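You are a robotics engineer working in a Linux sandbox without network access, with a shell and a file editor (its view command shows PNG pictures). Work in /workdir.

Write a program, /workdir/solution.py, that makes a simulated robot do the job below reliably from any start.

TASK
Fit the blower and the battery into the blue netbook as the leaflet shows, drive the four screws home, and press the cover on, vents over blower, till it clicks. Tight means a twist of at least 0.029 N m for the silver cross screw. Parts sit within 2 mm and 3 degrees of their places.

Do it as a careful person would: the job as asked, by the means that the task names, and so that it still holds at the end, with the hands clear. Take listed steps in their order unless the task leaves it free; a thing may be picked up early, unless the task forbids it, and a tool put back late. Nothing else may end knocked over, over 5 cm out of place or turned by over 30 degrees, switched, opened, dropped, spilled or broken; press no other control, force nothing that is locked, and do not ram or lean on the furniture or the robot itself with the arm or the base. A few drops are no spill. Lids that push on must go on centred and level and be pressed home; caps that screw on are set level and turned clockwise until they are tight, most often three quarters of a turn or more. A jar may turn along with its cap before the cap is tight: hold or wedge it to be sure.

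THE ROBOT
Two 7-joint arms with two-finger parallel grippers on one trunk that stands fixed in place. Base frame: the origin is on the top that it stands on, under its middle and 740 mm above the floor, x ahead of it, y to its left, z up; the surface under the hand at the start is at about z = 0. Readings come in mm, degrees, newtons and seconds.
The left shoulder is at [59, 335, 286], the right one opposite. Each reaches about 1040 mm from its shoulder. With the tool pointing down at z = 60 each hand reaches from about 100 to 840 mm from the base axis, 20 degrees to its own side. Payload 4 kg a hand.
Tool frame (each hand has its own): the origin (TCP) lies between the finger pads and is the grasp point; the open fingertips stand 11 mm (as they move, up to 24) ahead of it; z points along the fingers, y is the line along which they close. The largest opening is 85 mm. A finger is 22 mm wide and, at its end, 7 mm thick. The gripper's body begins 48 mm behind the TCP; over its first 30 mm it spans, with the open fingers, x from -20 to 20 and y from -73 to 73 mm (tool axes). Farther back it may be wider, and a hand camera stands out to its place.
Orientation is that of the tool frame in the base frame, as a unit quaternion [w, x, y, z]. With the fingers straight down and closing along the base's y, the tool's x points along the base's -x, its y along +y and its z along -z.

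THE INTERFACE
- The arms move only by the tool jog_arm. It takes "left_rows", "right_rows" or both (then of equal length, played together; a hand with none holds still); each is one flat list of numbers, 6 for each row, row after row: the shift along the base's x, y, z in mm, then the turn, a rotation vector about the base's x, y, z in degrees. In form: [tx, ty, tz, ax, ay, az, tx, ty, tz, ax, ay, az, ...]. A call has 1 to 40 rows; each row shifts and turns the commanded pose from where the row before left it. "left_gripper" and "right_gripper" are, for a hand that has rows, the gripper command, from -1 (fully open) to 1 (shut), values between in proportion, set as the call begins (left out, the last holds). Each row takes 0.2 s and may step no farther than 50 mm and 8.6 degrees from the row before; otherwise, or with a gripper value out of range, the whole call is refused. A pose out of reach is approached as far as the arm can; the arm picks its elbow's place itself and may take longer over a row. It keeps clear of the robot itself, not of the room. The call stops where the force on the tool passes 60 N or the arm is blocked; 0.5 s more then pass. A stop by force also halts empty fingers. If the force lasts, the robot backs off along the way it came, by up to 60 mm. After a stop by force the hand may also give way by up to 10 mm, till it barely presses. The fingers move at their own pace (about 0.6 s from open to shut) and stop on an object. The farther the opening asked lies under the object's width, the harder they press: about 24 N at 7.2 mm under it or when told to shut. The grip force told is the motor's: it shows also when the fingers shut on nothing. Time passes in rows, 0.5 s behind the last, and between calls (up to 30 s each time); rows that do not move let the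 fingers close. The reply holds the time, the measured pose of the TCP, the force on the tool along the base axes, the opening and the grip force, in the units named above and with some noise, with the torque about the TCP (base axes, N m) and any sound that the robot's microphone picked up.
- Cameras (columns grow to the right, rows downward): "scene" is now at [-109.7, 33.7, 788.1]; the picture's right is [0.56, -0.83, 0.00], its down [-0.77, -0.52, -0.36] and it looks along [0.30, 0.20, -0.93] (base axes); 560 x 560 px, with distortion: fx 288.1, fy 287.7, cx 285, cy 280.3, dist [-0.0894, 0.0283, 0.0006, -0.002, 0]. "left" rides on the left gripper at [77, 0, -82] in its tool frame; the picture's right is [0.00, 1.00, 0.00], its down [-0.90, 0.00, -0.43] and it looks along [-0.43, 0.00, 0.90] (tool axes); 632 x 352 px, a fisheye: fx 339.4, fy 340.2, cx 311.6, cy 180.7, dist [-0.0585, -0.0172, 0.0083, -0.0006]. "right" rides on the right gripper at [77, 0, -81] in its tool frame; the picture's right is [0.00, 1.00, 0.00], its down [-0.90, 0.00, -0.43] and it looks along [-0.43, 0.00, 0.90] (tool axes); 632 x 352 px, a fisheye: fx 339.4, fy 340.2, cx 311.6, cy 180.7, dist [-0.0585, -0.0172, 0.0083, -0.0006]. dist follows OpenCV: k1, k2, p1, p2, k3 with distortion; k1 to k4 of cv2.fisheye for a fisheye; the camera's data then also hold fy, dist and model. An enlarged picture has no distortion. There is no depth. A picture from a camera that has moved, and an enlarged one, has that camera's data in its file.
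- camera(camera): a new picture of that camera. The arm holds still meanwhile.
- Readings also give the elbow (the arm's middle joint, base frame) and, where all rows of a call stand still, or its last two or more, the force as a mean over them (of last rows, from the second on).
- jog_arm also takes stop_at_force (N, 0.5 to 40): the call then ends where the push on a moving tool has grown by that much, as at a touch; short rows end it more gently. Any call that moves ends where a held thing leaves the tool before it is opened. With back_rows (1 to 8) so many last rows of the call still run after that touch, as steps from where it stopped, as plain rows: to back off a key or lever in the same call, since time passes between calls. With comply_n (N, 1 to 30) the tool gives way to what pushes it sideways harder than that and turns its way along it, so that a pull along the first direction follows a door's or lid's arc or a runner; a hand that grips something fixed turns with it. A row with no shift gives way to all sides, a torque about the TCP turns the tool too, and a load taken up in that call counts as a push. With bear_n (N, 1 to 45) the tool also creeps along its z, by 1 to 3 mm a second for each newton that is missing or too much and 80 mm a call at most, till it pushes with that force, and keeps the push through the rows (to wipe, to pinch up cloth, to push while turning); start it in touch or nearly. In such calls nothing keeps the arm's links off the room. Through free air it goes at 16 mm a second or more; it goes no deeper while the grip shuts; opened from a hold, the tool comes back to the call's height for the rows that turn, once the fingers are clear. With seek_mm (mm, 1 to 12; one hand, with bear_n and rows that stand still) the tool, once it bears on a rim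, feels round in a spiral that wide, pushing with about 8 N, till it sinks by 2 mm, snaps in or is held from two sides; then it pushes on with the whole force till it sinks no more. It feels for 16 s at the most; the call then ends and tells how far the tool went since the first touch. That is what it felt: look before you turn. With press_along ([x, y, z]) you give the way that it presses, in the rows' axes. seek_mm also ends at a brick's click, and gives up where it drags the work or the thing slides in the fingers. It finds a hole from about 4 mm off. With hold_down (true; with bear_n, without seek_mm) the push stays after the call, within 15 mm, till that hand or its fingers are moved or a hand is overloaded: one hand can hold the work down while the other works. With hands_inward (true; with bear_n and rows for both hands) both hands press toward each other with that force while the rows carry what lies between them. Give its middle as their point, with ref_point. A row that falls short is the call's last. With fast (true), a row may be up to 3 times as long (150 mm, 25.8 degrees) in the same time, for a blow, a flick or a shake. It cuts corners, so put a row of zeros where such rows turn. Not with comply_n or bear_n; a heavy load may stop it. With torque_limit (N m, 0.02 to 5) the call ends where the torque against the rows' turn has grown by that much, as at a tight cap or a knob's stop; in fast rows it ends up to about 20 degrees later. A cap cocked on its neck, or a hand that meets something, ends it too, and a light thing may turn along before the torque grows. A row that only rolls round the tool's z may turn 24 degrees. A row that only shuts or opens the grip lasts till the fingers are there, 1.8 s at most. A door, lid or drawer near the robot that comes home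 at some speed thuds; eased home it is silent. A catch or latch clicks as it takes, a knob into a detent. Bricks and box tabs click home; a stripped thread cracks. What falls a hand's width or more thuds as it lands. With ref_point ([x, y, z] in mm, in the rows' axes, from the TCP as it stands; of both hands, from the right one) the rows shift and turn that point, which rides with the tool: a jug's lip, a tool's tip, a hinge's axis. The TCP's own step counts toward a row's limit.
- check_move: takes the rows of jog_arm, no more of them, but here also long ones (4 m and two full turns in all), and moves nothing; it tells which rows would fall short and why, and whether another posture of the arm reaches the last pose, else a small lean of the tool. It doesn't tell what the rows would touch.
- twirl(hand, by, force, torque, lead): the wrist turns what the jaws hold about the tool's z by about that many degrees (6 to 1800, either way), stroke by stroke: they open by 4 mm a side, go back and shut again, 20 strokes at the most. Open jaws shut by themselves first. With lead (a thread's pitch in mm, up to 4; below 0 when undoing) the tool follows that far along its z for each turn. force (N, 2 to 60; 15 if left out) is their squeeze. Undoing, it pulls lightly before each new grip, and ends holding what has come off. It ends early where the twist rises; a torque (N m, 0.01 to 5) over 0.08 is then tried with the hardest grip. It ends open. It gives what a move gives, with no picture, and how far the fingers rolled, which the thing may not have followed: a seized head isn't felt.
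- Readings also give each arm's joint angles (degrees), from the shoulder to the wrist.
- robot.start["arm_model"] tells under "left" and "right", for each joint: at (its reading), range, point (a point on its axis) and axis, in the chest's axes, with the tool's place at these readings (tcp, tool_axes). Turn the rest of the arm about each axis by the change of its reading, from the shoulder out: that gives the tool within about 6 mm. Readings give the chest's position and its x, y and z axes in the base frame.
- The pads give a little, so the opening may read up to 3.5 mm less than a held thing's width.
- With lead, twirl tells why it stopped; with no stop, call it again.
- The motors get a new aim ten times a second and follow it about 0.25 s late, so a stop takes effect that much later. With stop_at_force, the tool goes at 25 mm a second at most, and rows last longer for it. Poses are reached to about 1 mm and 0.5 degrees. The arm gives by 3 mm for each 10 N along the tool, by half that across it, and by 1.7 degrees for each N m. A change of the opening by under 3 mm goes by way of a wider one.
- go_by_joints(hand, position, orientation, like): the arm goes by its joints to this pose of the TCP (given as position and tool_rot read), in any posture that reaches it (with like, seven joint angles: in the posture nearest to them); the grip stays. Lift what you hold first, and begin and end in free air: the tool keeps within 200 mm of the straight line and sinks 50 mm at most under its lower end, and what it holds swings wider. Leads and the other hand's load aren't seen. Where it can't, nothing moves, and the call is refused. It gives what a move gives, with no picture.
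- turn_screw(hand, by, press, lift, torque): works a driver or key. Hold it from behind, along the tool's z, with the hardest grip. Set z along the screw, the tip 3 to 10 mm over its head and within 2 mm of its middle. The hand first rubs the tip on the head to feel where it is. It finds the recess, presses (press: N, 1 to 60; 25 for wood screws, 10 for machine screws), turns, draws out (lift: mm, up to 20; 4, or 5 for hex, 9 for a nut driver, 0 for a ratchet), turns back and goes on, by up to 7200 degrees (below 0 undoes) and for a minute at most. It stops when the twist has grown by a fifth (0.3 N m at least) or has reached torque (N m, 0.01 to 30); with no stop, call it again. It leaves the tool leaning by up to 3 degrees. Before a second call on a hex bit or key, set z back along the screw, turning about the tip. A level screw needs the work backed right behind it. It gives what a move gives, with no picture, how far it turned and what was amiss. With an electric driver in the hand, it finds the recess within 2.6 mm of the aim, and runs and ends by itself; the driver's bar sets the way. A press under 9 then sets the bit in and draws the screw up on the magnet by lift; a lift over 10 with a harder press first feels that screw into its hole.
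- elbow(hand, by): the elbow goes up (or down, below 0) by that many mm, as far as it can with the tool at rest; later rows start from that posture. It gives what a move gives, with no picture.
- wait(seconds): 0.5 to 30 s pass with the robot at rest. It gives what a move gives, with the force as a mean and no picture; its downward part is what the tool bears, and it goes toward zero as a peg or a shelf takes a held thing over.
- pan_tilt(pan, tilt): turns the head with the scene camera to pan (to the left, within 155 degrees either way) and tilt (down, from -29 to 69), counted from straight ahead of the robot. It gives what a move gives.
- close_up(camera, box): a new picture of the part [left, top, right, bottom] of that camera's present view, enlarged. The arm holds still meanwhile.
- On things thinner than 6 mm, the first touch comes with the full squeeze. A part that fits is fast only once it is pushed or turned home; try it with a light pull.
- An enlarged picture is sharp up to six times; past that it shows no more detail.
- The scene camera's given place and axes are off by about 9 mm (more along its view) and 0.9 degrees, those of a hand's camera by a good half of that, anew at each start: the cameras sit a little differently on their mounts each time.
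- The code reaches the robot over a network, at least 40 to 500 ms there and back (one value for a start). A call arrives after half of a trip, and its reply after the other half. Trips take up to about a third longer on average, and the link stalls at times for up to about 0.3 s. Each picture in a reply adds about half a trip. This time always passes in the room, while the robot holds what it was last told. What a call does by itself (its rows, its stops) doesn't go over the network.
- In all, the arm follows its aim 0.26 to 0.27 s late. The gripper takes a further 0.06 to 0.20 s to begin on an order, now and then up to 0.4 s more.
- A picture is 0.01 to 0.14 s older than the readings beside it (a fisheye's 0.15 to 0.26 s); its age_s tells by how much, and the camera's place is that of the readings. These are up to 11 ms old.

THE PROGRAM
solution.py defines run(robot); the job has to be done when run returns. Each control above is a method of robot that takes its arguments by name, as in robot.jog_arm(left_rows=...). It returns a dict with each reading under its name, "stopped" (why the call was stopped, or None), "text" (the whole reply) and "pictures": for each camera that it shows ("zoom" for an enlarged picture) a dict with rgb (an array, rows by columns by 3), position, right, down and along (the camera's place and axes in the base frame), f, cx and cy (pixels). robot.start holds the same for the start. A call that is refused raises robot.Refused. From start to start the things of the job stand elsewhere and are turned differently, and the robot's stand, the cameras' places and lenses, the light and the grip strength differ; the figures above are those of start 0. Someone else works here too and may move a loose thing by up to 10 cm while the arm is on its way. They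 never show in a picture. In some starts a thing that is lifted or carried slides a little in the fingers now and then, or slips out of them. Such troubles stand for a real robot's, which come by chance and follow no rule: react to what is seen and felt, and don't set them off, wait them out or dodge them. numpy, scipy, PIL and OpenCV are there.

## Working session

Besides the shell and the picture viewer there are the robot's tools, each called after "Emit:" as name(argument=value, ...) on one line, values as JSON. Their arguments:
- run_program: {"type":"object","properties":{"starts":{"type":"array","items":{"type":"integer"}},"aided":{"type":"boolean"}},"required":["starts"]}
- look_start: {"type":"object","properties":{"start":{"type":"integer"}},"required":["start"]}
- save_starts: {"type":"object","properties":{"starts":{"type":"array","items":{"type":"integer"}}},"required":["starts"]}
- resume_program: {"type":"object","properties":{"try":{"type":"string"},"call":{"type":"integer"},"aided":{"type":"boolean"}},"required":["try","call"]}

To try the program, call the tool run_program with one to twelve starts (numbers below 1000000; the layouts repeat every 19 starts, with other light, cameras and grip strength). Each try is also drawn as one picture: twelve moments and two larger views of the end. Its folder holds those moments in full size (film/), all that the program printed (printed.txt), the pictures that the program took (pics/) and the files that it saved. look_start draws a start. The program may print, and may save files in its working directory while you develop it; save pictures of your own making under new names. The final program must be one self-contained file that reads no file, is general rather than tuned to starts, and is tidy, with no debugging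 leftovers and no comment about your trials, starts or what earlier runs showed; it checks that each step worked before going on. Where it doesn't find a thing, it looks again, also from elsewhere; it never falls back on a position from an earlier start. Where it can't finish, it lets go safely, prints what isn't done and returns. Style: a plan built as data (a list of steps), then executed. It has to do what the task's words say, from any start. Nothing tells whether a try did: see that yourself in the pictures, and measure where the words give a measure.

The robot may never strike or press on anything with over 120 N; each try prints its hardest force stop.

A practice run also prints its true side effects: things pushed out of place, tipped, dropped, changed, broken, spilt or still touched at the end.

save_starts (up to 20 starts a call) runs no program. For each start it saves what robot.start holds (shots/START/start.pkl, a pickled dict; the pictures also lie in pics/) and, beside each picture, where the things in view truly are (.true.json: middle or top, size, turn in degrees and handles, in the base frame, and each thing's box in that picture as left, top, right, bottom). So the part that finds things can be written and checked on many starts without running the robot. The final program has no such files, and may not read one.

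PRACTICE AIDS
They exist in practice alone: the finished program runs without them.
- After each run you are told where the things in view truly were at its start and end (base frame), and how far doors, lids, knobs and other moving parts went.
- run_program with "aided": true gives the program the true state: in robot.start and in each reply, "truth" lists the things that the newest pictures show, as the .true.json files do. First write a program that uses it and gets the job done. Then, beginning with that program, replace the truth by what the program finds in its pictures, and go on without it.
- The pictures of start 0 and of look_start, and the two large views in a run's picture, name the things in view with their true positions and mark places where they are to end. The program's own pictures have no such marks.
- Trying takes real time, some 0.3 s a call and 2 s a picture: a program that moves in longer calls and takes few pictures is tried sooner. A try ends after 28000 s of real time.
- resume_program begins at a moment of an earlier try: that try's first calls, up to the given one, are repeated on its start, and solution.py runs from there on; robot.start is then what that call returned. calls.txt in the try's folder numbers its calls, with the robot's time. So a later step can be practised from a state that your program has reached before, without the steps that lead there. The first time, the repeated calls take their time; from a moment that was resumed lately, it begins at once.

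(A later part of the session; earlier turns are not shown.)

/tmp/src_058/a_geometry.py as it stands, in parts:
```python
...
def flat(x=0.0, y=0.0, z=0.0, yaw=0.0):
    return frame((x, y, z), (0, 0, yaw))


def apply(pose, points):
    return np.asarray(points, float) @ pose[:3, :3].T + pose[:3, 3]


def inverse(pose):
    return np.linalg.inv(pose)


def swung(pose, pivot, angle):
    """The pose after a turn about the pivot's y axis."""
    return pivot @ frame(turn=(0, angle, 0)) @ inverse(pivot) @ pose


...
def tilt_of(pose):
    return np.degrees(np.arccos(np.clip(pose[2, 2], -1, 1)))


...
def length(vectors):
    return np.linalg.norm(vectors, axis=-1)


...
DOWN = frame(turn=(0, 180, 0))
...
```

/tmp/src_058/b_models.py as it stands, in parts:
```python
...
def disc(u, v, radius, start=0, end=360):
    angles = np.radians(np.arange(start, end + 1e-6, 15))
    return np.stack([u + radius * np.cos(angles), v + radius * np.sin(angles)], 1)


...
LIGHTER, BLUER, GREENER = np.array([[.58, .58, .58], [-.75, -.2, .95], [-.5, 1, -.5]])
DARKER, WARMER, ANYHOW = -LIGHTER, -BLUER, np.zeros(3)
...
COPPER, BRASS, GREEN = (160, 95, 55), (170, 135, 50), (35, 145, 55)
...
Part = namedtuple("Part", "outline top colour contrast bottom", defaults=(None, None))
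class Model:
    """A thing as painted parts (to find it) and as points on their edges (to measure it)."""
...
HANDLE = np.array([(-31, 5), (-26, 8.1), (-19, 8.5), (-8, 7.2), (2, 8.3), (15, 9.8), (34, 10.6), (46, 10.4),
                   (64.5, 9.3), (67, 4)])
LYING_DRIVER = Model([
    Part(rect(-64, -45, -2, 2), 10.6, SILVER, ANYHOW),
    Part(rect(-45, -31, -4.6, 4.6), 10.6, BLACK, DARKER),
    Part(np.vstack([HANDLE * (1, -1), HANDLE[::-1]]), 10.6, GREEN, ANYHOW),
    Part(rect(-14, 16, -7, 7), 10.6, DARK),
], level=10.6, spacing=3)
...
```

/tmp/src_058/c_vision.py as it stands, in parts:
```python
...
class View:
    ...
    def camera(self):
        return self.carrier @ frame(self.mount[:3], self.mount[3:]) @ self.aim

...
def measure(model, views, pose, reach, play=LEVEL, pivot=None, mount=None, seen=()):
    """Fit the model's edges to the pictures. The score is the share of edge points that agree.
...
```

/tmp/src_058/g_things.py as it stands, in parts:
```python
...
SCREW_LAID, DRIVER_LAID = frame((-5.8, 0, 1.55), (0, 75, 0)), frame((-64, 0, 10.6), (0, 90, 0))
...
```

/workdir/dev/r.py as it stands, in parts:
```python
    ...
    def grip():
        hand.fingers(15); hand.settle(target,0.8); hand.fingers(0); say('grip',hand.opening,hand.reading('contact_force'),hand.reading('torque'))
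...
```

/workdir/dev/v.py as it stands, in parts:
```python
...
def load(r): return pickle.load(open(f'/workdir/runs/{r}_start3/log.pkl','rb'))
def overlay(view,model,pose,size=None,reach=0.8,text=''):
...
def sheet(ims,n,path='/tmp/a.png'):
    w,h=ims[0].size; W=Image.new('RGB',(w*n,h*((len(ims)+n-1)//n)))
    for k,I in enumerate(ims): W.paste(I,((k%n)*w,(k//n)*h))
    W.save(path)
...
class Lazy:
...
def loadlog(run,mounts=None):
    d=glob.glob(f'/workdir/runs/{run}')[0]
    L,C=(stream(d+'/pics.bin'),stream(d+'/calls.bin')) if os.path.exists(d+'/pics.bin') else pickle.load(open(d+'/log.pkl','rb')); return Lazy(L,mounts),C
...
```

```bash
cd /workdir/dev; cat > t5.py <<'E'
from v import *
out=[]
for p in sorted(glob.glob('/workdir/runs/0[345][0-9]_start*')):
    if not os.path.exists(p+'/pics.bin'): continue
    if 'TRUE' not in open(p+'/trace.txt').read(): continue
    run=p.split('/')[-1]; V,C=loadlog(run)
    for i,d in enumerate(V.L):
        if 'check_driver<stow' not in d['tag'] or not d.get('held'): continue
        T=[t for t in d['truth'] or [] if t['name']=='green cross screwdriver']
        if not T: continue
        t=T[0]; tool=d['tool']; grip=d['held'][1]
        if length(np.array(t['centre'])-apply(tool@grip,(0,0,64)))>40: continue
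        out.append(dict(run=run,i=i,d=d,t=t))
        print(run,i,'believed',np.round(grip[:3,3],1),round(tilt_of(grip@DOWN)),'world tilt',round(tilt_of(tool@grip),1),'true',t['tilt'],t['yaw'],'centre in believed frame',np.round(apply(inverse(tool@grip),np.array(t['centre'])),1))
pickle.dump(out,open('/tmp/stows.pkl','wb'))
E
python3 t5.py
```

```text
046_start120 104 believed [  0.2  -0.  106. ] 0 world tilt 0.2 true 1 -86.0 centre in believed frame [-0.1 -0.5 63.5]
046_start120 160 believed [  1.   -0.1 104.6] 1 world tilt 0.1 true 0 -87.0 centre in believed frame [-0.4 -0.2 64.3]
046_start121 131 believed [ -3.2  -0.1 105.9] 1 world tilt 0.1 true 0 -90.0 centre in believed frame [-0.3  0.2 64.3]
046_start123 88 believed [ -9.3   0.2 105. ] 7 world tilt 0.1 true 1 -87.0 centre in believed frame [-0.4  0.5 65.1]
046_start123 118 believed [ -9.2  -0.3 105.6] 7 world tilt 0.1 true 0 -89.0 centre in believed frame [-0.4 -0.4 63.9]
046_start123 150 believed [ -2.4   0.2 106. ] 1 world tilt 0.1 true 0 -90.0 centre in believed frame [-0.2 -1.  64.1]
046_start124 78 believed [ -8.2   0.5 105. ] 7 world tilt 0.1 true 1 -71.0 centre in believed frame [-1.   0.1 65. ]
046_start124 140 believed [  2.4   0.  105.7] 1 world tilt 0.2 true 0 -67.0 centre in believed frame [-1.  -1.1 64.1]
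046_start125 146 believed [ -0.9   0.2 106. ] 0 world tilt 0.0 true 0 -94.0 centre in believed frame [ 0.2 -0.2 64.1]
046_start126 120 believed [ -1.9  -0.3 116.3] 0 world tilt 0.1 true 0 -109.0 centre in believed frame [ 0.4 -0.3 64.7]
046_start126 151 believed [  6.1  -0.1 106.4] 6 world tilt 0.0 true 1 -109.0 centre in believed frame [-0.4 -1.1 64.8]
046_start127 138 believed [ -4.5   0.1 106.3] 2 world tilt 0.1 true 0 -90.0 centre in believed frame [ 0.5  0.2 64.1]
046_start128 126 believed [ -0.7   0.5 105.9] 1 world tilt 0.0 true 0 -90.0 centre in believed frame [ 0.1 -0.1 64. ]
046_start129 99 believed [ -0.    0.2 120.3] 1 world tilt 0.2 true 0 -145.0 centre in believed frame [-0.3 -0.8 64.1]
046_start129 108 believed [ -1.6   0.3 125.7] 0 world tilt 0.1 true 1 -104.0 centre in believed frame [-0.7  0.5 65.1]
046_start129 117 believed [  2.1   0.7 131.8] 3 world tilt 0.3 true 0 -107.0 centre in believed frame [-0.8  0.3 64.8]
046_start129 154 believed [ -3.5   0.2 102.2] 1 world tilt 0.1 true 0 -109.0 centre in believed frame [-0.4 -0.2 64. ]
046_start129 176 believed [ -0.9   0.4 106.2] 1 world tilt 0.2 true 1 -113.0 centre in believed frame [-0.9  0.2 61.8]
054_start121 34 believed [ -0.1  -0.  106.1] 0 world tilt 0.2 true 1 -90.0 centre in believed frame [ 1.3 -0.3 61. ]
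054_start121 39 believed [  0.1   0.  106.3] 0 world tilt 0.1 true 2 -90.0 centre in believed frame [ 2.  -0.2 57.1]
054_start121 41 believed [  2.7  -0.2 106. ] 1 world tilt 0.2 true 1 -90.0 centre in believed frame [ 4.2 -0.3 56.2]
054_start121 43 believed [  3.1   0.4 106. ] 1 world tilt 0.1 true 1 -90.0 centre in believed frame [ 4.1  0.1 56.7]
054_start121 54 believed [64.8  0.  71.4] 52 world tilt 0.1 true 1 -103.0 centre in believed frame [ 3.5  0.  62. ]
054_start121 62 believed [64.8  0.  71.4] 52 world tilt 0.1 true 2 -15.0 centre in believed frame [-2.6 -0.5 64. ]
054_start121 71 believed [74.6  0.  53.7] 65 world tilt 0.1 true 2 45.0 centre in believed frame [-1.2  0.5 63.8]
054_start121 109 believed [64.8  0.  71.4] 52 world tilt 0.1 true 6 45.0 centre in believed frame [-4.5  0.2 64.2]
054_start121 111 believed [66.6  0.5 71.9] 51 world tilt 0.3 true 5 61.0 centre in believed frame [-3.3 -0.2 65.8]
054_start121 113 believed [65.8  0.5 73.6] 50 world tilt 0.2 true 4 61.0 centre in believed frame [-3.4  0.1 66. ]
054_start121 121 believed [64.8  0.  71.4] 52 world tilt 0.1 true 3 15.0 centre in believed frame [-0.   0.  64.8]
054_start121 130 believed [54.6  0.  82.9] 42 world tilt 0.3 true 6 89.0 centre in believed frame [ 1.2 -0.2 63. ]
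054_start122 73 believed [54.6  0.  82.9] 42 world tilt 0.2 true 0 180.0 centre in believed frame [-0.8  0.1 64.4]
054_start122 81 believed [64.8  0.  71.4] 52 world tilt 0.1 true 1 -135.0 centre in believed frame [ 0.9  0.3 61.7]
054_start122 89 believed [74.6  0.  53.7] 65 world tilt 0.3 true 3 15.0 centre in believed frame [-4.7 -0.1 64.3]
054_start122 91 believed [79.4  0.3 41.7] 73 world tilt 0.2 true 5 -15.0 centre in believed frame [-0.8 -0.4 64.2]
054_start122 99 believed [  0.2  -0.  106.4] 0 world tilt 0.2 true 12 8.0 centre in believed frame [-8.6 -1.4 72.5]
054_start124 34 believed [  0.1  -0.  105.7] 0 world tilt 0.2 true 0 -74.0 centre in believed frame [ 0.6 -0.3 64.4]
054_start124 46 believed [74.6  0.  53.7] 65 world tilt 0.1 true 1 30.0 centre in believed frame [-1.3 -0.3 64.6]
054_start124 76 believed [54.6  0.  82.9] 42 world tilt 0.2 true 4 105.0 centre in believed frame [10.2  0.  63.1]
054_start124 78 believed [37.8 -0.8 94.1] 30 world tilt 0.3 true 12 119.0 centre in believed frame [ 1.1  0.1 62.3]
054_start124 80 believed [50.2 -1.3 88.2] 39 world tilt 0.3 true 3 120.0 centre in believed frame [ 5.   0.5 65.7]
054_start124 88 believed [74.6  0.  53.7] 65 world tilt 0.1 true 1 30.0 centre in believed frame [-1.5  0.3 64.6]
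054_start124 96 believed [74.6  0.  53.7] 65 world tilt 0.3 true 2 -151.0 centre in believed frame [-2.7  0.2 64. ]
054_start124 103 believed [64.8  0.  71.4] 52 world tilt 0.3 true 2 61.0 centre in believed frame [-1.2 -0.4 62.8]
054_start124 111 believed [64.8  0.  71.4] 52 world tilt 0.1 true 2 -75.0 centre in believed frame [-1.7 -0.2 64.6]
054_start124 142 believed [54.6  0.  82.9] 42 world tilt 0.2 true 0 1.0 centre in believed frame [-1.2  0.  63.8]
054_start124 150 believed [74.6  0.  53.7] 65 world tilt 0.1 true 3 -147.0 centre in believed frame [ 7.7 -1.  64.8]
054_start124 152 believed [71.4 -3.  59.6] 62 world tilt 0.2 true 4 -147.0 centre in believed frame [ 5.   0.9 64.3]
054_start124 154 believed [70.9 -2.  61.1] 62 world tilt 0.1 true 4 -147.0 centre in believed frame [ 3.   0.4 64.5]
054_start124 163 believed [64.8  0.  71.4] 52 world tilt 0.2 true 4 -106.0 centre in believed frame [-4.7  0.1 63.9]
056_start121 39 believed [74.6  0.  53.7] 65 world tilt 0.2 true 1 -75.0 centre in believed frame [-1.2  0.6 63.4]
056_start121 47 believed [74.6  0.  53.7] 65 world tilt 0.2 true 1 61.0 centre in believed frame [-7.  -0.1 61. ]
056_start121 49 believed [82.7  0.2 41.1] 74 world tilt 0.2 true 8 61.0 centre in believed frame [-2.5 -0.5 63.8]
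056_start126 40 believed [64.8  0.  71.4] 52 world tilt 0.2 true 0 -45.0 centre in believed frame [-1.9 -0.5 64.2]
056_start126 54 believed [79.8  0.  33.9] 78 world tilt 0.2 true 1 -1.0 centre in believed frame [-1.2  0.4 63.7]
056_start126 62 believed [64.8  0.  71.4] 52 world tilt 0.3 true 2 41.0 centre in believed frame [ 1.6  0.2 63.1]
056_start126 75 believed [ 43.1   0.  100.4] 30 world tilt 0.2 true 2 65.0 centre in believed frame [ 2.2  3.2 70.8]
056_start126 77 believed [ 36.8   1.4 102.9] 26 world tilt 0.1 true 3 65.0 centre in believed frame [ 0.1  1.1 70.3]
056_start126 97 believed [64.8  0.  71.4] 52 world tilt 0.2 true 1 -135.0 centre in believed frame [ 4.1  0.4 65.9]
056_start126 110 believed [ -0.6   0.  107. ] 0 world tilt 0.4 true 1 -50.0 centre in believed frame [ 0.9 -0.1 69.9]
056_start126 112 believed [ -4.2   0.4 107.3] 1 world tilt 0.1 true 0 -50.0 centre in believed frame [-1.3  0.1 69.9]
056_start126 130 believed [74.6  0.  53.7] 65 world tilt 0.2 true 3 -105.0 centre in believed frame [-5.5 -0.1 59.9]
056_start126 132 believed [84.2  0.1 41.9] 75 world tilt 0.1 true 7 -105.0 centre in believed frame [-1.3  0.4 63.6]
056_start126 144 believed [74.6  0.  53.7] 65 world tilt 0.2 true 5 -59.0 centre in believed frame [ 0.   0.3 59. ]
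056_start128 38 believed [64.8  0.  71.4] 52 world tilt 0.2 true 2 -91.0 centre in believed frame [ 1.6  1.  63.6]
056_start128 48 believed [74.6  0.  53.7] 65 world tilt 0.1 true 1 -90.0 centre in believed frame [-1.5  0.2 64. ]
056_start128 60 believed [54.6  0.  82.9] 42 world tilt 0.1 true 1 -15.0 centre in believed frame [-4.8  0.  63.4]
056_start128 71 believed [74.6  0.  53.7] 65 world tilt 0.3 true 0 90.0 centre in believed frame [-2.9  0.6 63. ]
056_start128 84 believed [ -0.3   0.  106.3] 0 world tilt 0.2 true 1 -46.0 centre in believed frame [ 3.2  0.  72. ]
056_start128 86 believed [ -0.3  -0.4 106.5] 1 world tilt 0.2 true 0 -46.0 centre in believed frame [ 3.9  0.4 72.8]
056_start128 98 believed [74.6  0.  53.7] 65 world tilt 0.1 true 1 0.0 centre in believed frame [-1.5 -0.3 63.6]
056_start130 43 believed [79.8  0.  33.9] 78 world tilt 0.2 true 8 -60.0 centre in believed frame [-15.7  -0.6  59. ]
056_start130 121 believed [64.8  0.  71.4] 52 world tilt 0.2 true 0 47.0 centre in believed frame [-3.1 -0.  63.1]
056_start130 151 believed [74.6  0.  53.7] 65 world tilt 0.1 true 2 -15.0 centre in believed frame [ 1.9 -0.2 62.8]
056_start130 164 believed [ -0.4  -0.  106.1] 0 world tilt 0.2 true 1 98.0 centre in believed frame [ 2.7  0.7 71.6]
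056_start130 166 believed [ -0.1   0.4 106.2] 1 world tilt 0.2 true 0 98.0 centre in believed frame [ 3.   0.2 71.1]
056_start130 178 believed [74.6  0.  53.7] 65 world tilt 0.1 true 5 75.0 centre in believed frame [-6.7  0.4 64.2]
056_start130 222 believed [74.6  0.  53.7] 65 world tilt 0.1 true 4 75.0 centre in believed frame [-3.2 -0.2 64.4]
056_start130 235 believed [  0.2   0.  105.2] 0 world tilt 0.3 true 1 -102.0 centre in believed frame [ 3.  -0.8 71.2]
056_start130 237 believed [  1.5  -0.1 105.4] 2 world tilt 0.1 true 1 -101.0 centre in believed frame [ 3.7 -0.8 71.1]
```

```bash
cd /workdir/dev; sed -n 75,95p ../src/b_models.py; sed -n 175,247p ../src/c_vision.py
cat > t6.py <<'E'
from v import *
S=pickle.load(open('/tmp/stows.pkl','rb'))
def driver_outline(eye):
    level=LYING_DRIVER.level
    def cast(profile):
        rings=np.vstack([np.c_[np.full(25,u),disc(0,level,r)] for u,r in profile])
        shadow=eye+(rings-eye)*(eye[2]-level)/(eye[2]-rings[:,2:])
        return cv2.convexHull(np.float32(shadow[:,:2]))[:,0].astype(float)
    pieces=((((-64,0.7),(-61,1.9),(-45,2)),ANYHOW),(((-45,3),(-41.7,5.1),(-31,5.1)),DARKER),(HANDLE[:3],GREENER),(HANDLE[2:4],ANYHOW),(HANDLE[3:7],ANYHOW))
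    return Model([Part(cast(p),level+0.1*i,GREEN,c,level+0.1*i-0.1) for i,(p,c) in enumerate(pieces)],level,1.0)
def new(view,tool,held):
    pivot=tool@flat(z=8); fits=[]
    for swing in range(-18,19,6):
        pose=swung(held,pivot,swing)@inverse(DRIVER_LAID)
        m=driver_outline(apply(inverse(pose),view.camera[:3,3]))
        for slide in (-5,0,5):
            f=measure(m,[view],pose@flat(slide),3,(3,0.5,3,0.5,4,0.5),pivot); fits.append((f,m))
    f,m=max(fits,key=lambda e:e[0].score)
    return f._replace(pose=f.pose@DRIVER_LAID),m,sorted([round(e[0].score,2) for e in fits])[-4:]
def old(view,tool,held):
    pivot=tool@flat(z=8)
    fit=max((measure(LYING_DRIVER,[view],swung(held,pivot,swing)@inverse(DRIVER_LAID),4,(1,0.5,1,0.5,4,0.5),pivot) for swing in range(-16,17,4)),key=lambda fit:fit.score)
    return fit._replace(pose=fit.pose@DRIVER_LAID)
def err(pose,t): return np.round(apply(inverse(pose),np.array(t['centre']))-(0,0,64),1)[[0,2]].tolist(),round(tilt_of(pose)-t['tilt'],1)
if __name__=='__main__':
  ims=[]
  for s in S:
    d=s['d']; grip=d['held'][1]
    if tilt_of(grip@DOWN)<25: continue
    v=Lazy([d],None)[0]; held=d['tool']@grip; t0=time.time()
    a=old(v,d['tool'],held); b,m,sc=new(v,d['tool'],held)
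    print(s['run'],s['i'],round(tilt_of(grip@DOWN)),'true tilt',s['t']['tilt'],'old',err(a.pose,s['t']),round(a.score,2),'new',err(b.pose,s['t']),sc,round(time.time()-t0,1))
    if len(ims)<12 and s['i']%3==0: ims.append(overlay(v,m,b.pose@inverse(DRIVER_LAID),400,text=f"{s['run']} {s['i']}"))
  sheet(ims,4)
E
python3 t6.py
```

```text
                continue
            for height in np.linspace(part.bottom, part.top, 3):
                rise = np.maximum(height - points[:, 2], 0)
                crossing = outside + rays * (rise / np.maximum(rays[:, 2], 1))[:, None]
                shown &= ~(self.within(raster, crossing) & (self.owners < index) & (part.top > points[:, 2] + 0.05))
        return points, shown

    def heights(self, points):
        """How high the thing is over these points, which are in its own axes."""
        heights = np.full(points.shape[:-1], -np.inf)
        for part, raster in zip(self.parts, self.rasters):
            heights[self.within(raster, points)] = part.top
        return heights

    def painted(self, yaw, scale):
        """The thing from above, `scale` mm a pixel, and the pixels that belong to it or its edge."""
        half, fine = int(self.radius / scale) + 4, 3
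        size = (2 * half + 1) * fine
        image, mask = np.full((size, size, 3), MAT, np.uint8), np.zeros((size, size), np.uint8)
        for part in self.parts:
            outline = part.outline @ flat(yaw=yaw)[:2, :2].T * fine / scale + (size - 1) / 2
    rows = np.arange(len(best))
    a, b, c = (strength[rows, best + i] for i in range(3))
    offset = inner[best] + step * np.clip(0.5 * (c - a) / np.maximum(2 * b - a - c, 1e-6), -1, 1)
    edge = places + offset[:, None] * normals
    pixels = view.pixels(edge)
    across = unit(view.pixels(edge + tangents) - pixels)[:, ::-1] * (1, -1) * (length(edge - eye) / view.f)[:, None]
    slack = max(0.45, 1.2 * pixel)
    return Match(view, shown, points[shown], pixels[shown], across[shown] * 0.45 / slack,
                 ridges[rows, best][shown], offset[shown] / slack)


LEVEL = (10, 10, 0, 0, 0, 10)
LOOSE = (10, 10, 6, 4, 4, 10)
MOUNT_PLAY = (6, 6, 6, 0.6, 0.6, 0.6)


def measure(model, views, pose, reach, play=LEVEL, pivot=None, mount=None, seen=()):
    """Fit the model's edges to the pictures. The score is the share of edge points that agree.

    `play` is how far the pose may be off along and about the axes of `pivot`. With `mount`, that
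    camera's correction is fitted too; `seen` are then the poses that the pictures show one by one.
    """
    pivot = pose if pivot is None else pivot
    rest, play = inverse(pivot) @ pose, np.array(play, float)

    def posed(values):
        if mount is not None:
            mount[:] = values[6:] * MOUNT_PLAY
        return pivot @ frame(values[:3] * play[:3], values[3:6] * play[3:]) @ rest

    def errors(values):
        trial = posed(values)
        misses = np.concatenate([np.sum((m.view.pixels(apply(trial, m.points)) - m.pixels) * m.across, 1)[m.found]
                                 for m in matches]) / width
        return np.r_[misses / np.sqrt(1 + np.abs(misses)) / (1 + misses ** 2 / 16) ** 0.25, 0.7 * values]

    values = np.zeros(6) if mount is None else np.r_[np.zeros(6), mount / MOUNT_PLAY]
    for reach in np.geomspace(max(reach, 1), 0.8, 5):
        matches = ([match_edges(model, own, view, 1) for own, view in zip(seen, views)]
                   or [match_edges(model, posed(values), view, reach) for view in views])
        seen, width = (), reach / 3
        values = least_squares(errors, values, method="lm", diff_step=None, xtol=1e-4, max_nfev=120).x
    pose = posed(values)
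    matches = [match_edges(model, pose, view, 0.8) for view in views]
    agree = np.concatenate([m.found & (np.abs(m.offsets) < 1) for m in matches])
    return Fit(pose, agree.sum() / (len(agree) + 4), np.any([m.shown for m in matches], 0).mean())


def convincing(fit):
    return fit.score > 0.6 and fit.shown > 0.2


def fit_lying(model, views, pose, reach, play=LOOSE):
    """Fit a thing that most likely lies level at the pose's height, but may not."""
    level = measure(model, views, flat(*pose[:3, 3], yaw_of(pose)), reach)
    if model.round or level.score > 0.93:
        return level
    loose = max((measure(model, views, start, reach, play) for start in (pose, level.pose)), key=lambda fit: fit.score)
    return loose if loose.score > level.score + 0.04 else level


def search(model, views, low, high, base):
    """The best fit of the model within a rectangle of the table, or None. Each camera is asked by itself."""
    fits = []
    for own in by_camera(views):
        for rough in likely_poses(model, own, low, high, base):
            showing = [view for view in own if view.sample(apply(rough, model.points)[None])[1].mean() > 0.1]
            window = rough[:2, 3] + np.outer((-1, 1), (1, 1)) * model.radius / 16
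            for pose in likely_poses(model, showing, *window, base, yaw_of(rough) + np.linspace(-4.5, 4.5, 7), 70)[:1]:
                fits.append(fit_lying(model, showing, pose, 2 + model.radius / 25))
                if fits[-1].score > 0.75 and fits[-1].shown > 0.7:
                    return fits[-1]
    return max(filter(convincing, fits), key=lambda fit: fit.score * min(fit.shown, 0.6), default=None)
054_start121 54 52 true tilt 1 old ([1.9, 1.0], np.float64(-0.3)) 0.84 new ([-2.3, 1.6], np.float64(0.2)) [np.float64(0.86), np.float64(0.87), np.float64(0.87), np.float64(0.88)] 1.5
054_start121 62 52 true tilt 2 old ([-0.8, 0.8], np.float64(2.9)) 0.9 new ([-1.4, 0.3], np.float64(2.5)) [np.float64(0.82), np.float64(0.82), np.float64(0.83), np.float64(0.83)] 1.5
054_start121 71 65 true tilt 2 old ([-0.2, 0.3], np.float64(1.4)) 0.92 new ([-0.7, -0.4], np.float64(3.4)) [np.float64(0.74), np.float64(0.74), np.float64(0.76), np.float64(0.76)] 1.6
054_start121 109 52 true tilt 6 old ([-3.1, 2.0], np.float64(-5.4)) 0.79 new ([-1.9, 1.8], np.float64(-1.7)) [np.float64(0.85), np.float64(0.85), np.float64(0.85), np.float64(0.86)] 1.6
054_start121 111 51 true tilt 5 old ([-2.9, 2.2], np.float64(-3.8)) 0.82 new ([-1.2, 0.5], np.float64(-1.6)) [np.float64(0.85), np.float64(0.85), np.float64(0.85), np.float64(0.85)] 1.6
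054_start121 113 50 true tilt 4 old ([-2.9, 2.3], np.float64(-3.4)) 0.82 new ([-2.2, 1.3], np.float64(-1.9)) [np.float64(0.85), np.float64(0.86), np.float64(0.86), np.float64(0.87)] 1.4
054_start121 121 52 true tilt 3 old ([0.9, 0.8], np.float64(1.3)) 0.89 new ([-0.9, 0.3], np.float64(2.9)) [np.float64(0.8), np.float64(0.8), np.float64(0.81), np.float64(0.82)] 1.6
054_start121 130 42 true tilt 6 old ([-0.1, 0.6], np.float64(-4.4)) 0.81 new ([-1.5, 1.4], np.float64(-1.7)) [np.float64(0.85), np.float64(0.85), np.float64(0.86), np.float64(0.86)] 1.5
054_start122 73 42 true tilt 0 old ([-0.6, 1.8], np.float64(2.0)) 0.81 new ([-1.3, 1.0], np.float64(0.9)) [np.float64(0.83), np.float64(0.83), np.float64(0.83), np.float64(0.84)] 1.5
054_start122 81 52 true tilt 1 old ([0.6, -0.3], np.float64(0.3)) 0.82 new ([-0.8, -0.6], np.float64(-0.5)) [np.float64(0.86), np.float64(0.86), np.float64(0.87), np.float64(0.87)] 1.5
054_start122 89 65 true tilt 3 old ([-1.1, 0.3], np.float64(4.0)) 0.88 new ([-1.3, 0.0], np.float64(3.1)) [np.float64(0.74), np.float64(0.75), np.float64(0.76), np.float64(0.76)] 1.5
054_start122 91 73 true tilt 5 old ([-0.7, 0.5], np.float64(-3.8)) 0.88 new ([-0.5, -0.3], np.float64(-3.3)) [np.float64(0.76), np.float64(0.76), np.float64(0.76), np.float64(0.77)] 1.4
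054_start124 46 65 true tilt 1 old ([-0.5, 0.2], np.float64(1.7)) 0.89 new ([-1.2, 0.1], np.float64(2.7)) [np.float64(0.78), np.float64(0.79), np.float64(0.8), np.float64(0.8)] 1.4
054_start124 76 42 true tilt 4 old ([2.8, -3.1], np.float64(7.8)) 0.65 new ([-1.3, 0.4], np.float64(-1.0)) [np.float64(0.84), np.float64(0.84), np.float64(0.84), np.float64(0.86)] 1.5
054_start124 78 30 true tilt 12 old ([4.5, 1.0], np.float64(-2.5)) 0.8 new ([-0.2, 0.4], np.float64(1.7)) [np.float64(0.79), np.float64(0.81), np.float64(0.86), np.float64(0.86)] 1.5
054_start124 80 39 true tilt 3 old ([3.3, 0.8], np.float64(-2.1)) 0.73 new ([-0.3, -0.2], np.float64(0.9)) [np.float64(0.8), np.float64(0.81), np.float64(0.86), np.float64(0.88)] 1.5
054_start124 88 65 true tilt 1 old ([-0.3, 0.5], np.float64(1.6)) 0.92 new ([-1.2, 0.1], np.float64(2.4)) [np.float64(0.79), np.float64(0.79), np.float64(0.79), np.float64(0.79)] 1.4
054_start124 96 65 true tilt 2 old ([-0.9, 0.2], np.float64(1.6)) 0.9 new ([-1.1, -0.4], np.float64(2.5)) [np.float64(0.79), np.float64(0.79), np.float64(0.79), np.float64(0.79)] 1.4
054_start124 103 52 true tilt 2 old ([-1.1, 1.2], np.float64(-0.7)) 0.84 new ([-2.0, 0.4], np.float64(-1.2)) [np.float64(0.87), np.float64(0.88), np.float64(0.89), np.float64(0.89)] 1.4
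054_start124 111 52 true tilt 2 old ([-0.7, 1.0], np.float64(2.5)) 0.87 new ([-1.5, 0.1], np.float64(3.0)) [np.float64(0.84), np.float64(0.85), np.float64(0.86), np.float64(0.86)] 1.4
054_start124 142 42 true tilt 0 old ([-0.4, 0.9], np.float64(2.7)) 0.82 new ([-0.7, -0.3], np.float64(1.7)) [np.float64(0.82), np.float64(0.82), np.float64(0.83), np.float64(0.83)] 1.4
054_start124 150 65 true tilt 3 old ([4.7, 0.2], np.float64(0.8)) 0.87 new ([0.2, 0.4], np.float64(0.8)) [np.float64(0.8), np.float64(0.8), np.float64(0.81), np.float64(0.81)] 1.4
054_start124 152 62 true tilt 4 old ([3.4, 0.6], np.float64(-3.5)) 0.89 new ([0.4, -0.0], np.float64(2.2)) [np.float64(0.8), np.float64(0.8), np.float64(0.82), np.float64(0.82)] 1.4
054_start124 154 62 true tilt 4 old ([2.1, 0.7], np.float64(-3.0)) 0.89 new ([-0.6, 0.1], np.float64(3.1)) [np.float64(0.77), np.float64(0.81), np.float64(0.81), np.float64(0.82)] 1.4
054_start124 163 52 true tilt 4 old ([-1.5, 0.9], np.float64(3.2)) 0.89 new ([-1.4, -0.2], np.float64(2.8)) [np.float64(0.85), np.float64(0.85), np.float64(0.86), np.float64(0.86)] 1.3
056_start121 39 65 true tilt 1 old ([-0.6, -0.0], np.float64(1.4)) 0.9 new ([-1.0, -0.5], np.float64(0.6)) [np.float64(0.76), np.float64(0.76), np.float64(0.78), np.float64(0.79)] 1.5
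056_start121 47 65 true tilt 1 old ([-2.3, -0.6], np.float64(7.9)) 0.88 new ([-0.8, -0.8], np.float64(3.3)) [np.float64(0.73), np.float64(0.74), np.float64(0.74), np.float64(0.75)] 1.4
056_start121 49 74 true tilt 8 old ([-2.1, -0.2], np.float64(-7.5)) 0.88 new ([-1.7, -0.0], np.float64(-3.1)) [np.float64(0.75), np.float64(0.75), np.float64(0.76), np.float64(0.76)] 1.5
056_start126 40 52 true tilt 0 old ([-0.9, 1.1], np.float64(2.8)) 0.9 new ([-1.7, 0.9], np.float64(1.8)) [np.float64(0.85), np.float64(0.85), np.float64(0.86), np.float64(0.86)] 1.3
056_start126 54 78 true tilt 1 old ([-0.2, 0.2], np.float64(-0.8)) 0.93 new ([-1.4, 0.2], np.float64(1.8)) [np.float64(0.73), np.float64(0.74), np.float64(0.76), np.float64(0.76)] 1.4
056_start126 62 52 true tilt 2 old ([0.9, 0.2], np.float64(-1.7)) 0.89 new ([-0.4, -0.2], np.float64(-1.4)) [np.float64(0.86), np.float64(0.86), np.float64(0.88), np.float64(0.88)] 1.4
056_start126 75 30 true tilt 2 old ([-0.0, 6.0], np.float64(1.6)) 0.65 new ([0.2, -0.7], np.float64(-0.6)) [np.float64(0.64), np.float64(0.76), np.float64(0.81), np.float64(0.82)] 1.5
056_start126 77 26 true tilt 3 old ([0.1, 5.9], np.float64(-2.4)) 0.69 new ([0.5, -0.9], np.float64(0.8)) [np.float64(0.68), np.float64(0.77), np.float64(0.78), np.float64(0.82)] 1.6
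056_start126 97 52 true tilt 1 old ([1.9, 0.8], np.float64(-0.1)) 0.87 new ([-0.8, 0.3], np.float64(-0.0)) [np.float64(0.85), np.float64(0.85), np.float64(0.85), np.float64(0.87)] 1.4
056_start126 130 65 true tilt 3 old ([-1.7, 0.2], np.float64(6.6)) 0.89 new ([-2.4, 0.1], np.float64(4.0)) [np.float64(0.76), np.float64(0.78), np.float64(0.78), np.float64(0.78)] 1.5
056_start126 132 75 true tilt 7 old ([-2.2, -0.3], np.float64(-4.4)) 0.9 new ([-3.4, -0.4], np.float64(-4.5)) [np.float64(0.76), np.float64(0.76), np.float64(0.76), np.float64(0.77)] 1.4
056_start126 144 65 true tilt 5 old ([1.5, 0.1], np.float64(1.3)) 0.9 new ([-1.5, -0.0], np.float64(2.6)) [np.float64(0.74), np.float64(0.74), np.float64(0.78), np.float64(0.78)] 1.5
056_start128 38 52 true tilt 2 old ([1.4, 0.4], np.float64(-0.3)) 0.85 new ([-0.8, -0.7], np.float64(0.3)) [np.float64(0.85), np.float64(0.85), np.float64(0.85), np.float64(0.86)] 1.4
056_start128 48 65 true tilt 1 old ([-0.1, -0.4], np.float64(4.6)) 0.92 new ([-1.2, -0.4], np.float64(4.2)) [np.float64(0.74), np.float64(0.75), np.float64(0.75), np.float64(0.75)] 1.4
056_start128 60 42 true tilt 1 old ([-1.7, 0.3], np.float64(5.4)) 0.79 new ([-1.5, -0.1], np.float64(1.9)) [np.float64(0.82), np.float64(0.82), np.float64(0.82), np.float64(0.82)] 1.4
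056_start128 71 65 true tilt 0 old ([-1.0, -0.8], np.float64(4.1)) 0.9 new ([-1.3, -1.4], np.float64(3.7)) [np.float64(0.81), np.float64(0.81), np.float64(0.84), np.float64(0.84)] 1.3
056_start128 98 65 true tilt 1 old ([-0.1, -0.3], np.float64(5.3)) 0.93 new ([-0.9, -0.7], np.float64(4.0)) [np.float64(0.75), np.float64(0.78), np.float64(0.78), np.float64(0.81)] 1.4
056_start130 43 78 true tilt 8 old ([-5.5, -2.0], np.float64(12.8)) 0.78 new ([-2.3, -2.1], np.float64(0.5)) [np.float64(0.62), np.float64(0.63), np.float64(0.63), np.float64(0.66)] 1.6
056_start130 121 52 true tilt 0 old ([-1.5, 0.6], np.float64(3.1)) 0.85 new ([-1.5, -0.2], np.float64(1.7)) [np.float64(0.86), np.float64(0.87), np.float64(0.87), np.float64(0.87)] 1.3
056_start130 151 65 true tilt 2 old ([0.7, -0.2], np.float64(-1.4)) 0.89 new ([-1.4, -0.6], np.float64(2.1)) [np.float64(0.77), np.float64(0.78), np.float64(0.79), np.float64(0.8)] 1.3
056_start130 178 65 true tilt 5 old ([-2.0, 1.0], np.float64(4.3)) 0.88 new ([-1.1, -0.1], np.float64(4.4)) [np.float64(0.74), np.float64(0.74), np.float64(0.76), np.float64(0.77)] 1.4
056_start130 222 65 true tilt 4 old ([-1.1, 0.6], np.float64(-0.3)) 0.9 new ([-1.3, -0.2], np.float64(2.5)) [np.float64(0.75), np.float64(0.76), np.float64(0.76), np.float64(0.77)] 1.2
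```

```bash
cd /workdir; ls; ls src dev; wc -l src/*; cat build.sh
```

```text
__pycache__
build.sh
dev
mont.py
pics
runs
shots
solution.py
src
start0
tools_show.py
dev:
am3.py
b1.py
b2.py
base.py
c1.py
c2.py
c3.py
c4.py
calls.py
cl.py
d.py
d1.py
d2.py
d3.py
data.py
drops.pkl
dsp.py
e1.py
e10.py
e11.py
e12.py
e13.py
e14.py
e15.py
e16.py
e17.py
e18.py
e2.py
e3.py
e4.py
e5.py
e6.py
e7.py
e8.py
e9.py
g1.py
g10.py
g2.py
g3.py
g4.py
g5.py
g6.py
g7.py
g8.py
g9.py
hooks.py
kin.py
lm.py
m1.py
m2.py
m3.py
mock.py
off.py
pm.py
pv.py
r.py
refine.py
s1.py
s10.py
s2.pkl
s2.py
s3.py
s4.py
s5.py
s6.py
s7.py
s8.py
s9.py
slides.py
strokes.py
t1.py
t10.py
t2.py
t3.py
t4.py
t5.py
t6.py
t7.py
t8.py
t9.py
tr.sh
v.py
w1.py
w2.py
w3.py
x1.py
x2.py
x3.py

src:
a_geometry.py
b_models.py
c_vision.py
d_finding.py
e_arms.py
f_motion.py
g_things.py
h_bench.py
i_handling.py
j_fitting.py
k_plan.py
    97 src/a_geometry.py
   180 src/b_models.py
   247 src/c_vision.py
   274 src/d_finding.py
   121 src/e_arms.py
   370 src/f_motion.py
   184 src/g_things.py
   381 src/h_bench.py
   440 src/i_handling.py
   405 src/j_fitting.py
    58 src/k_plan.py
  2757 total
#!/bin/sh
cd /workdir; cat src/[a-y]_*.py "$@" > solution.py; python3 -m py_compile solution.py
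```

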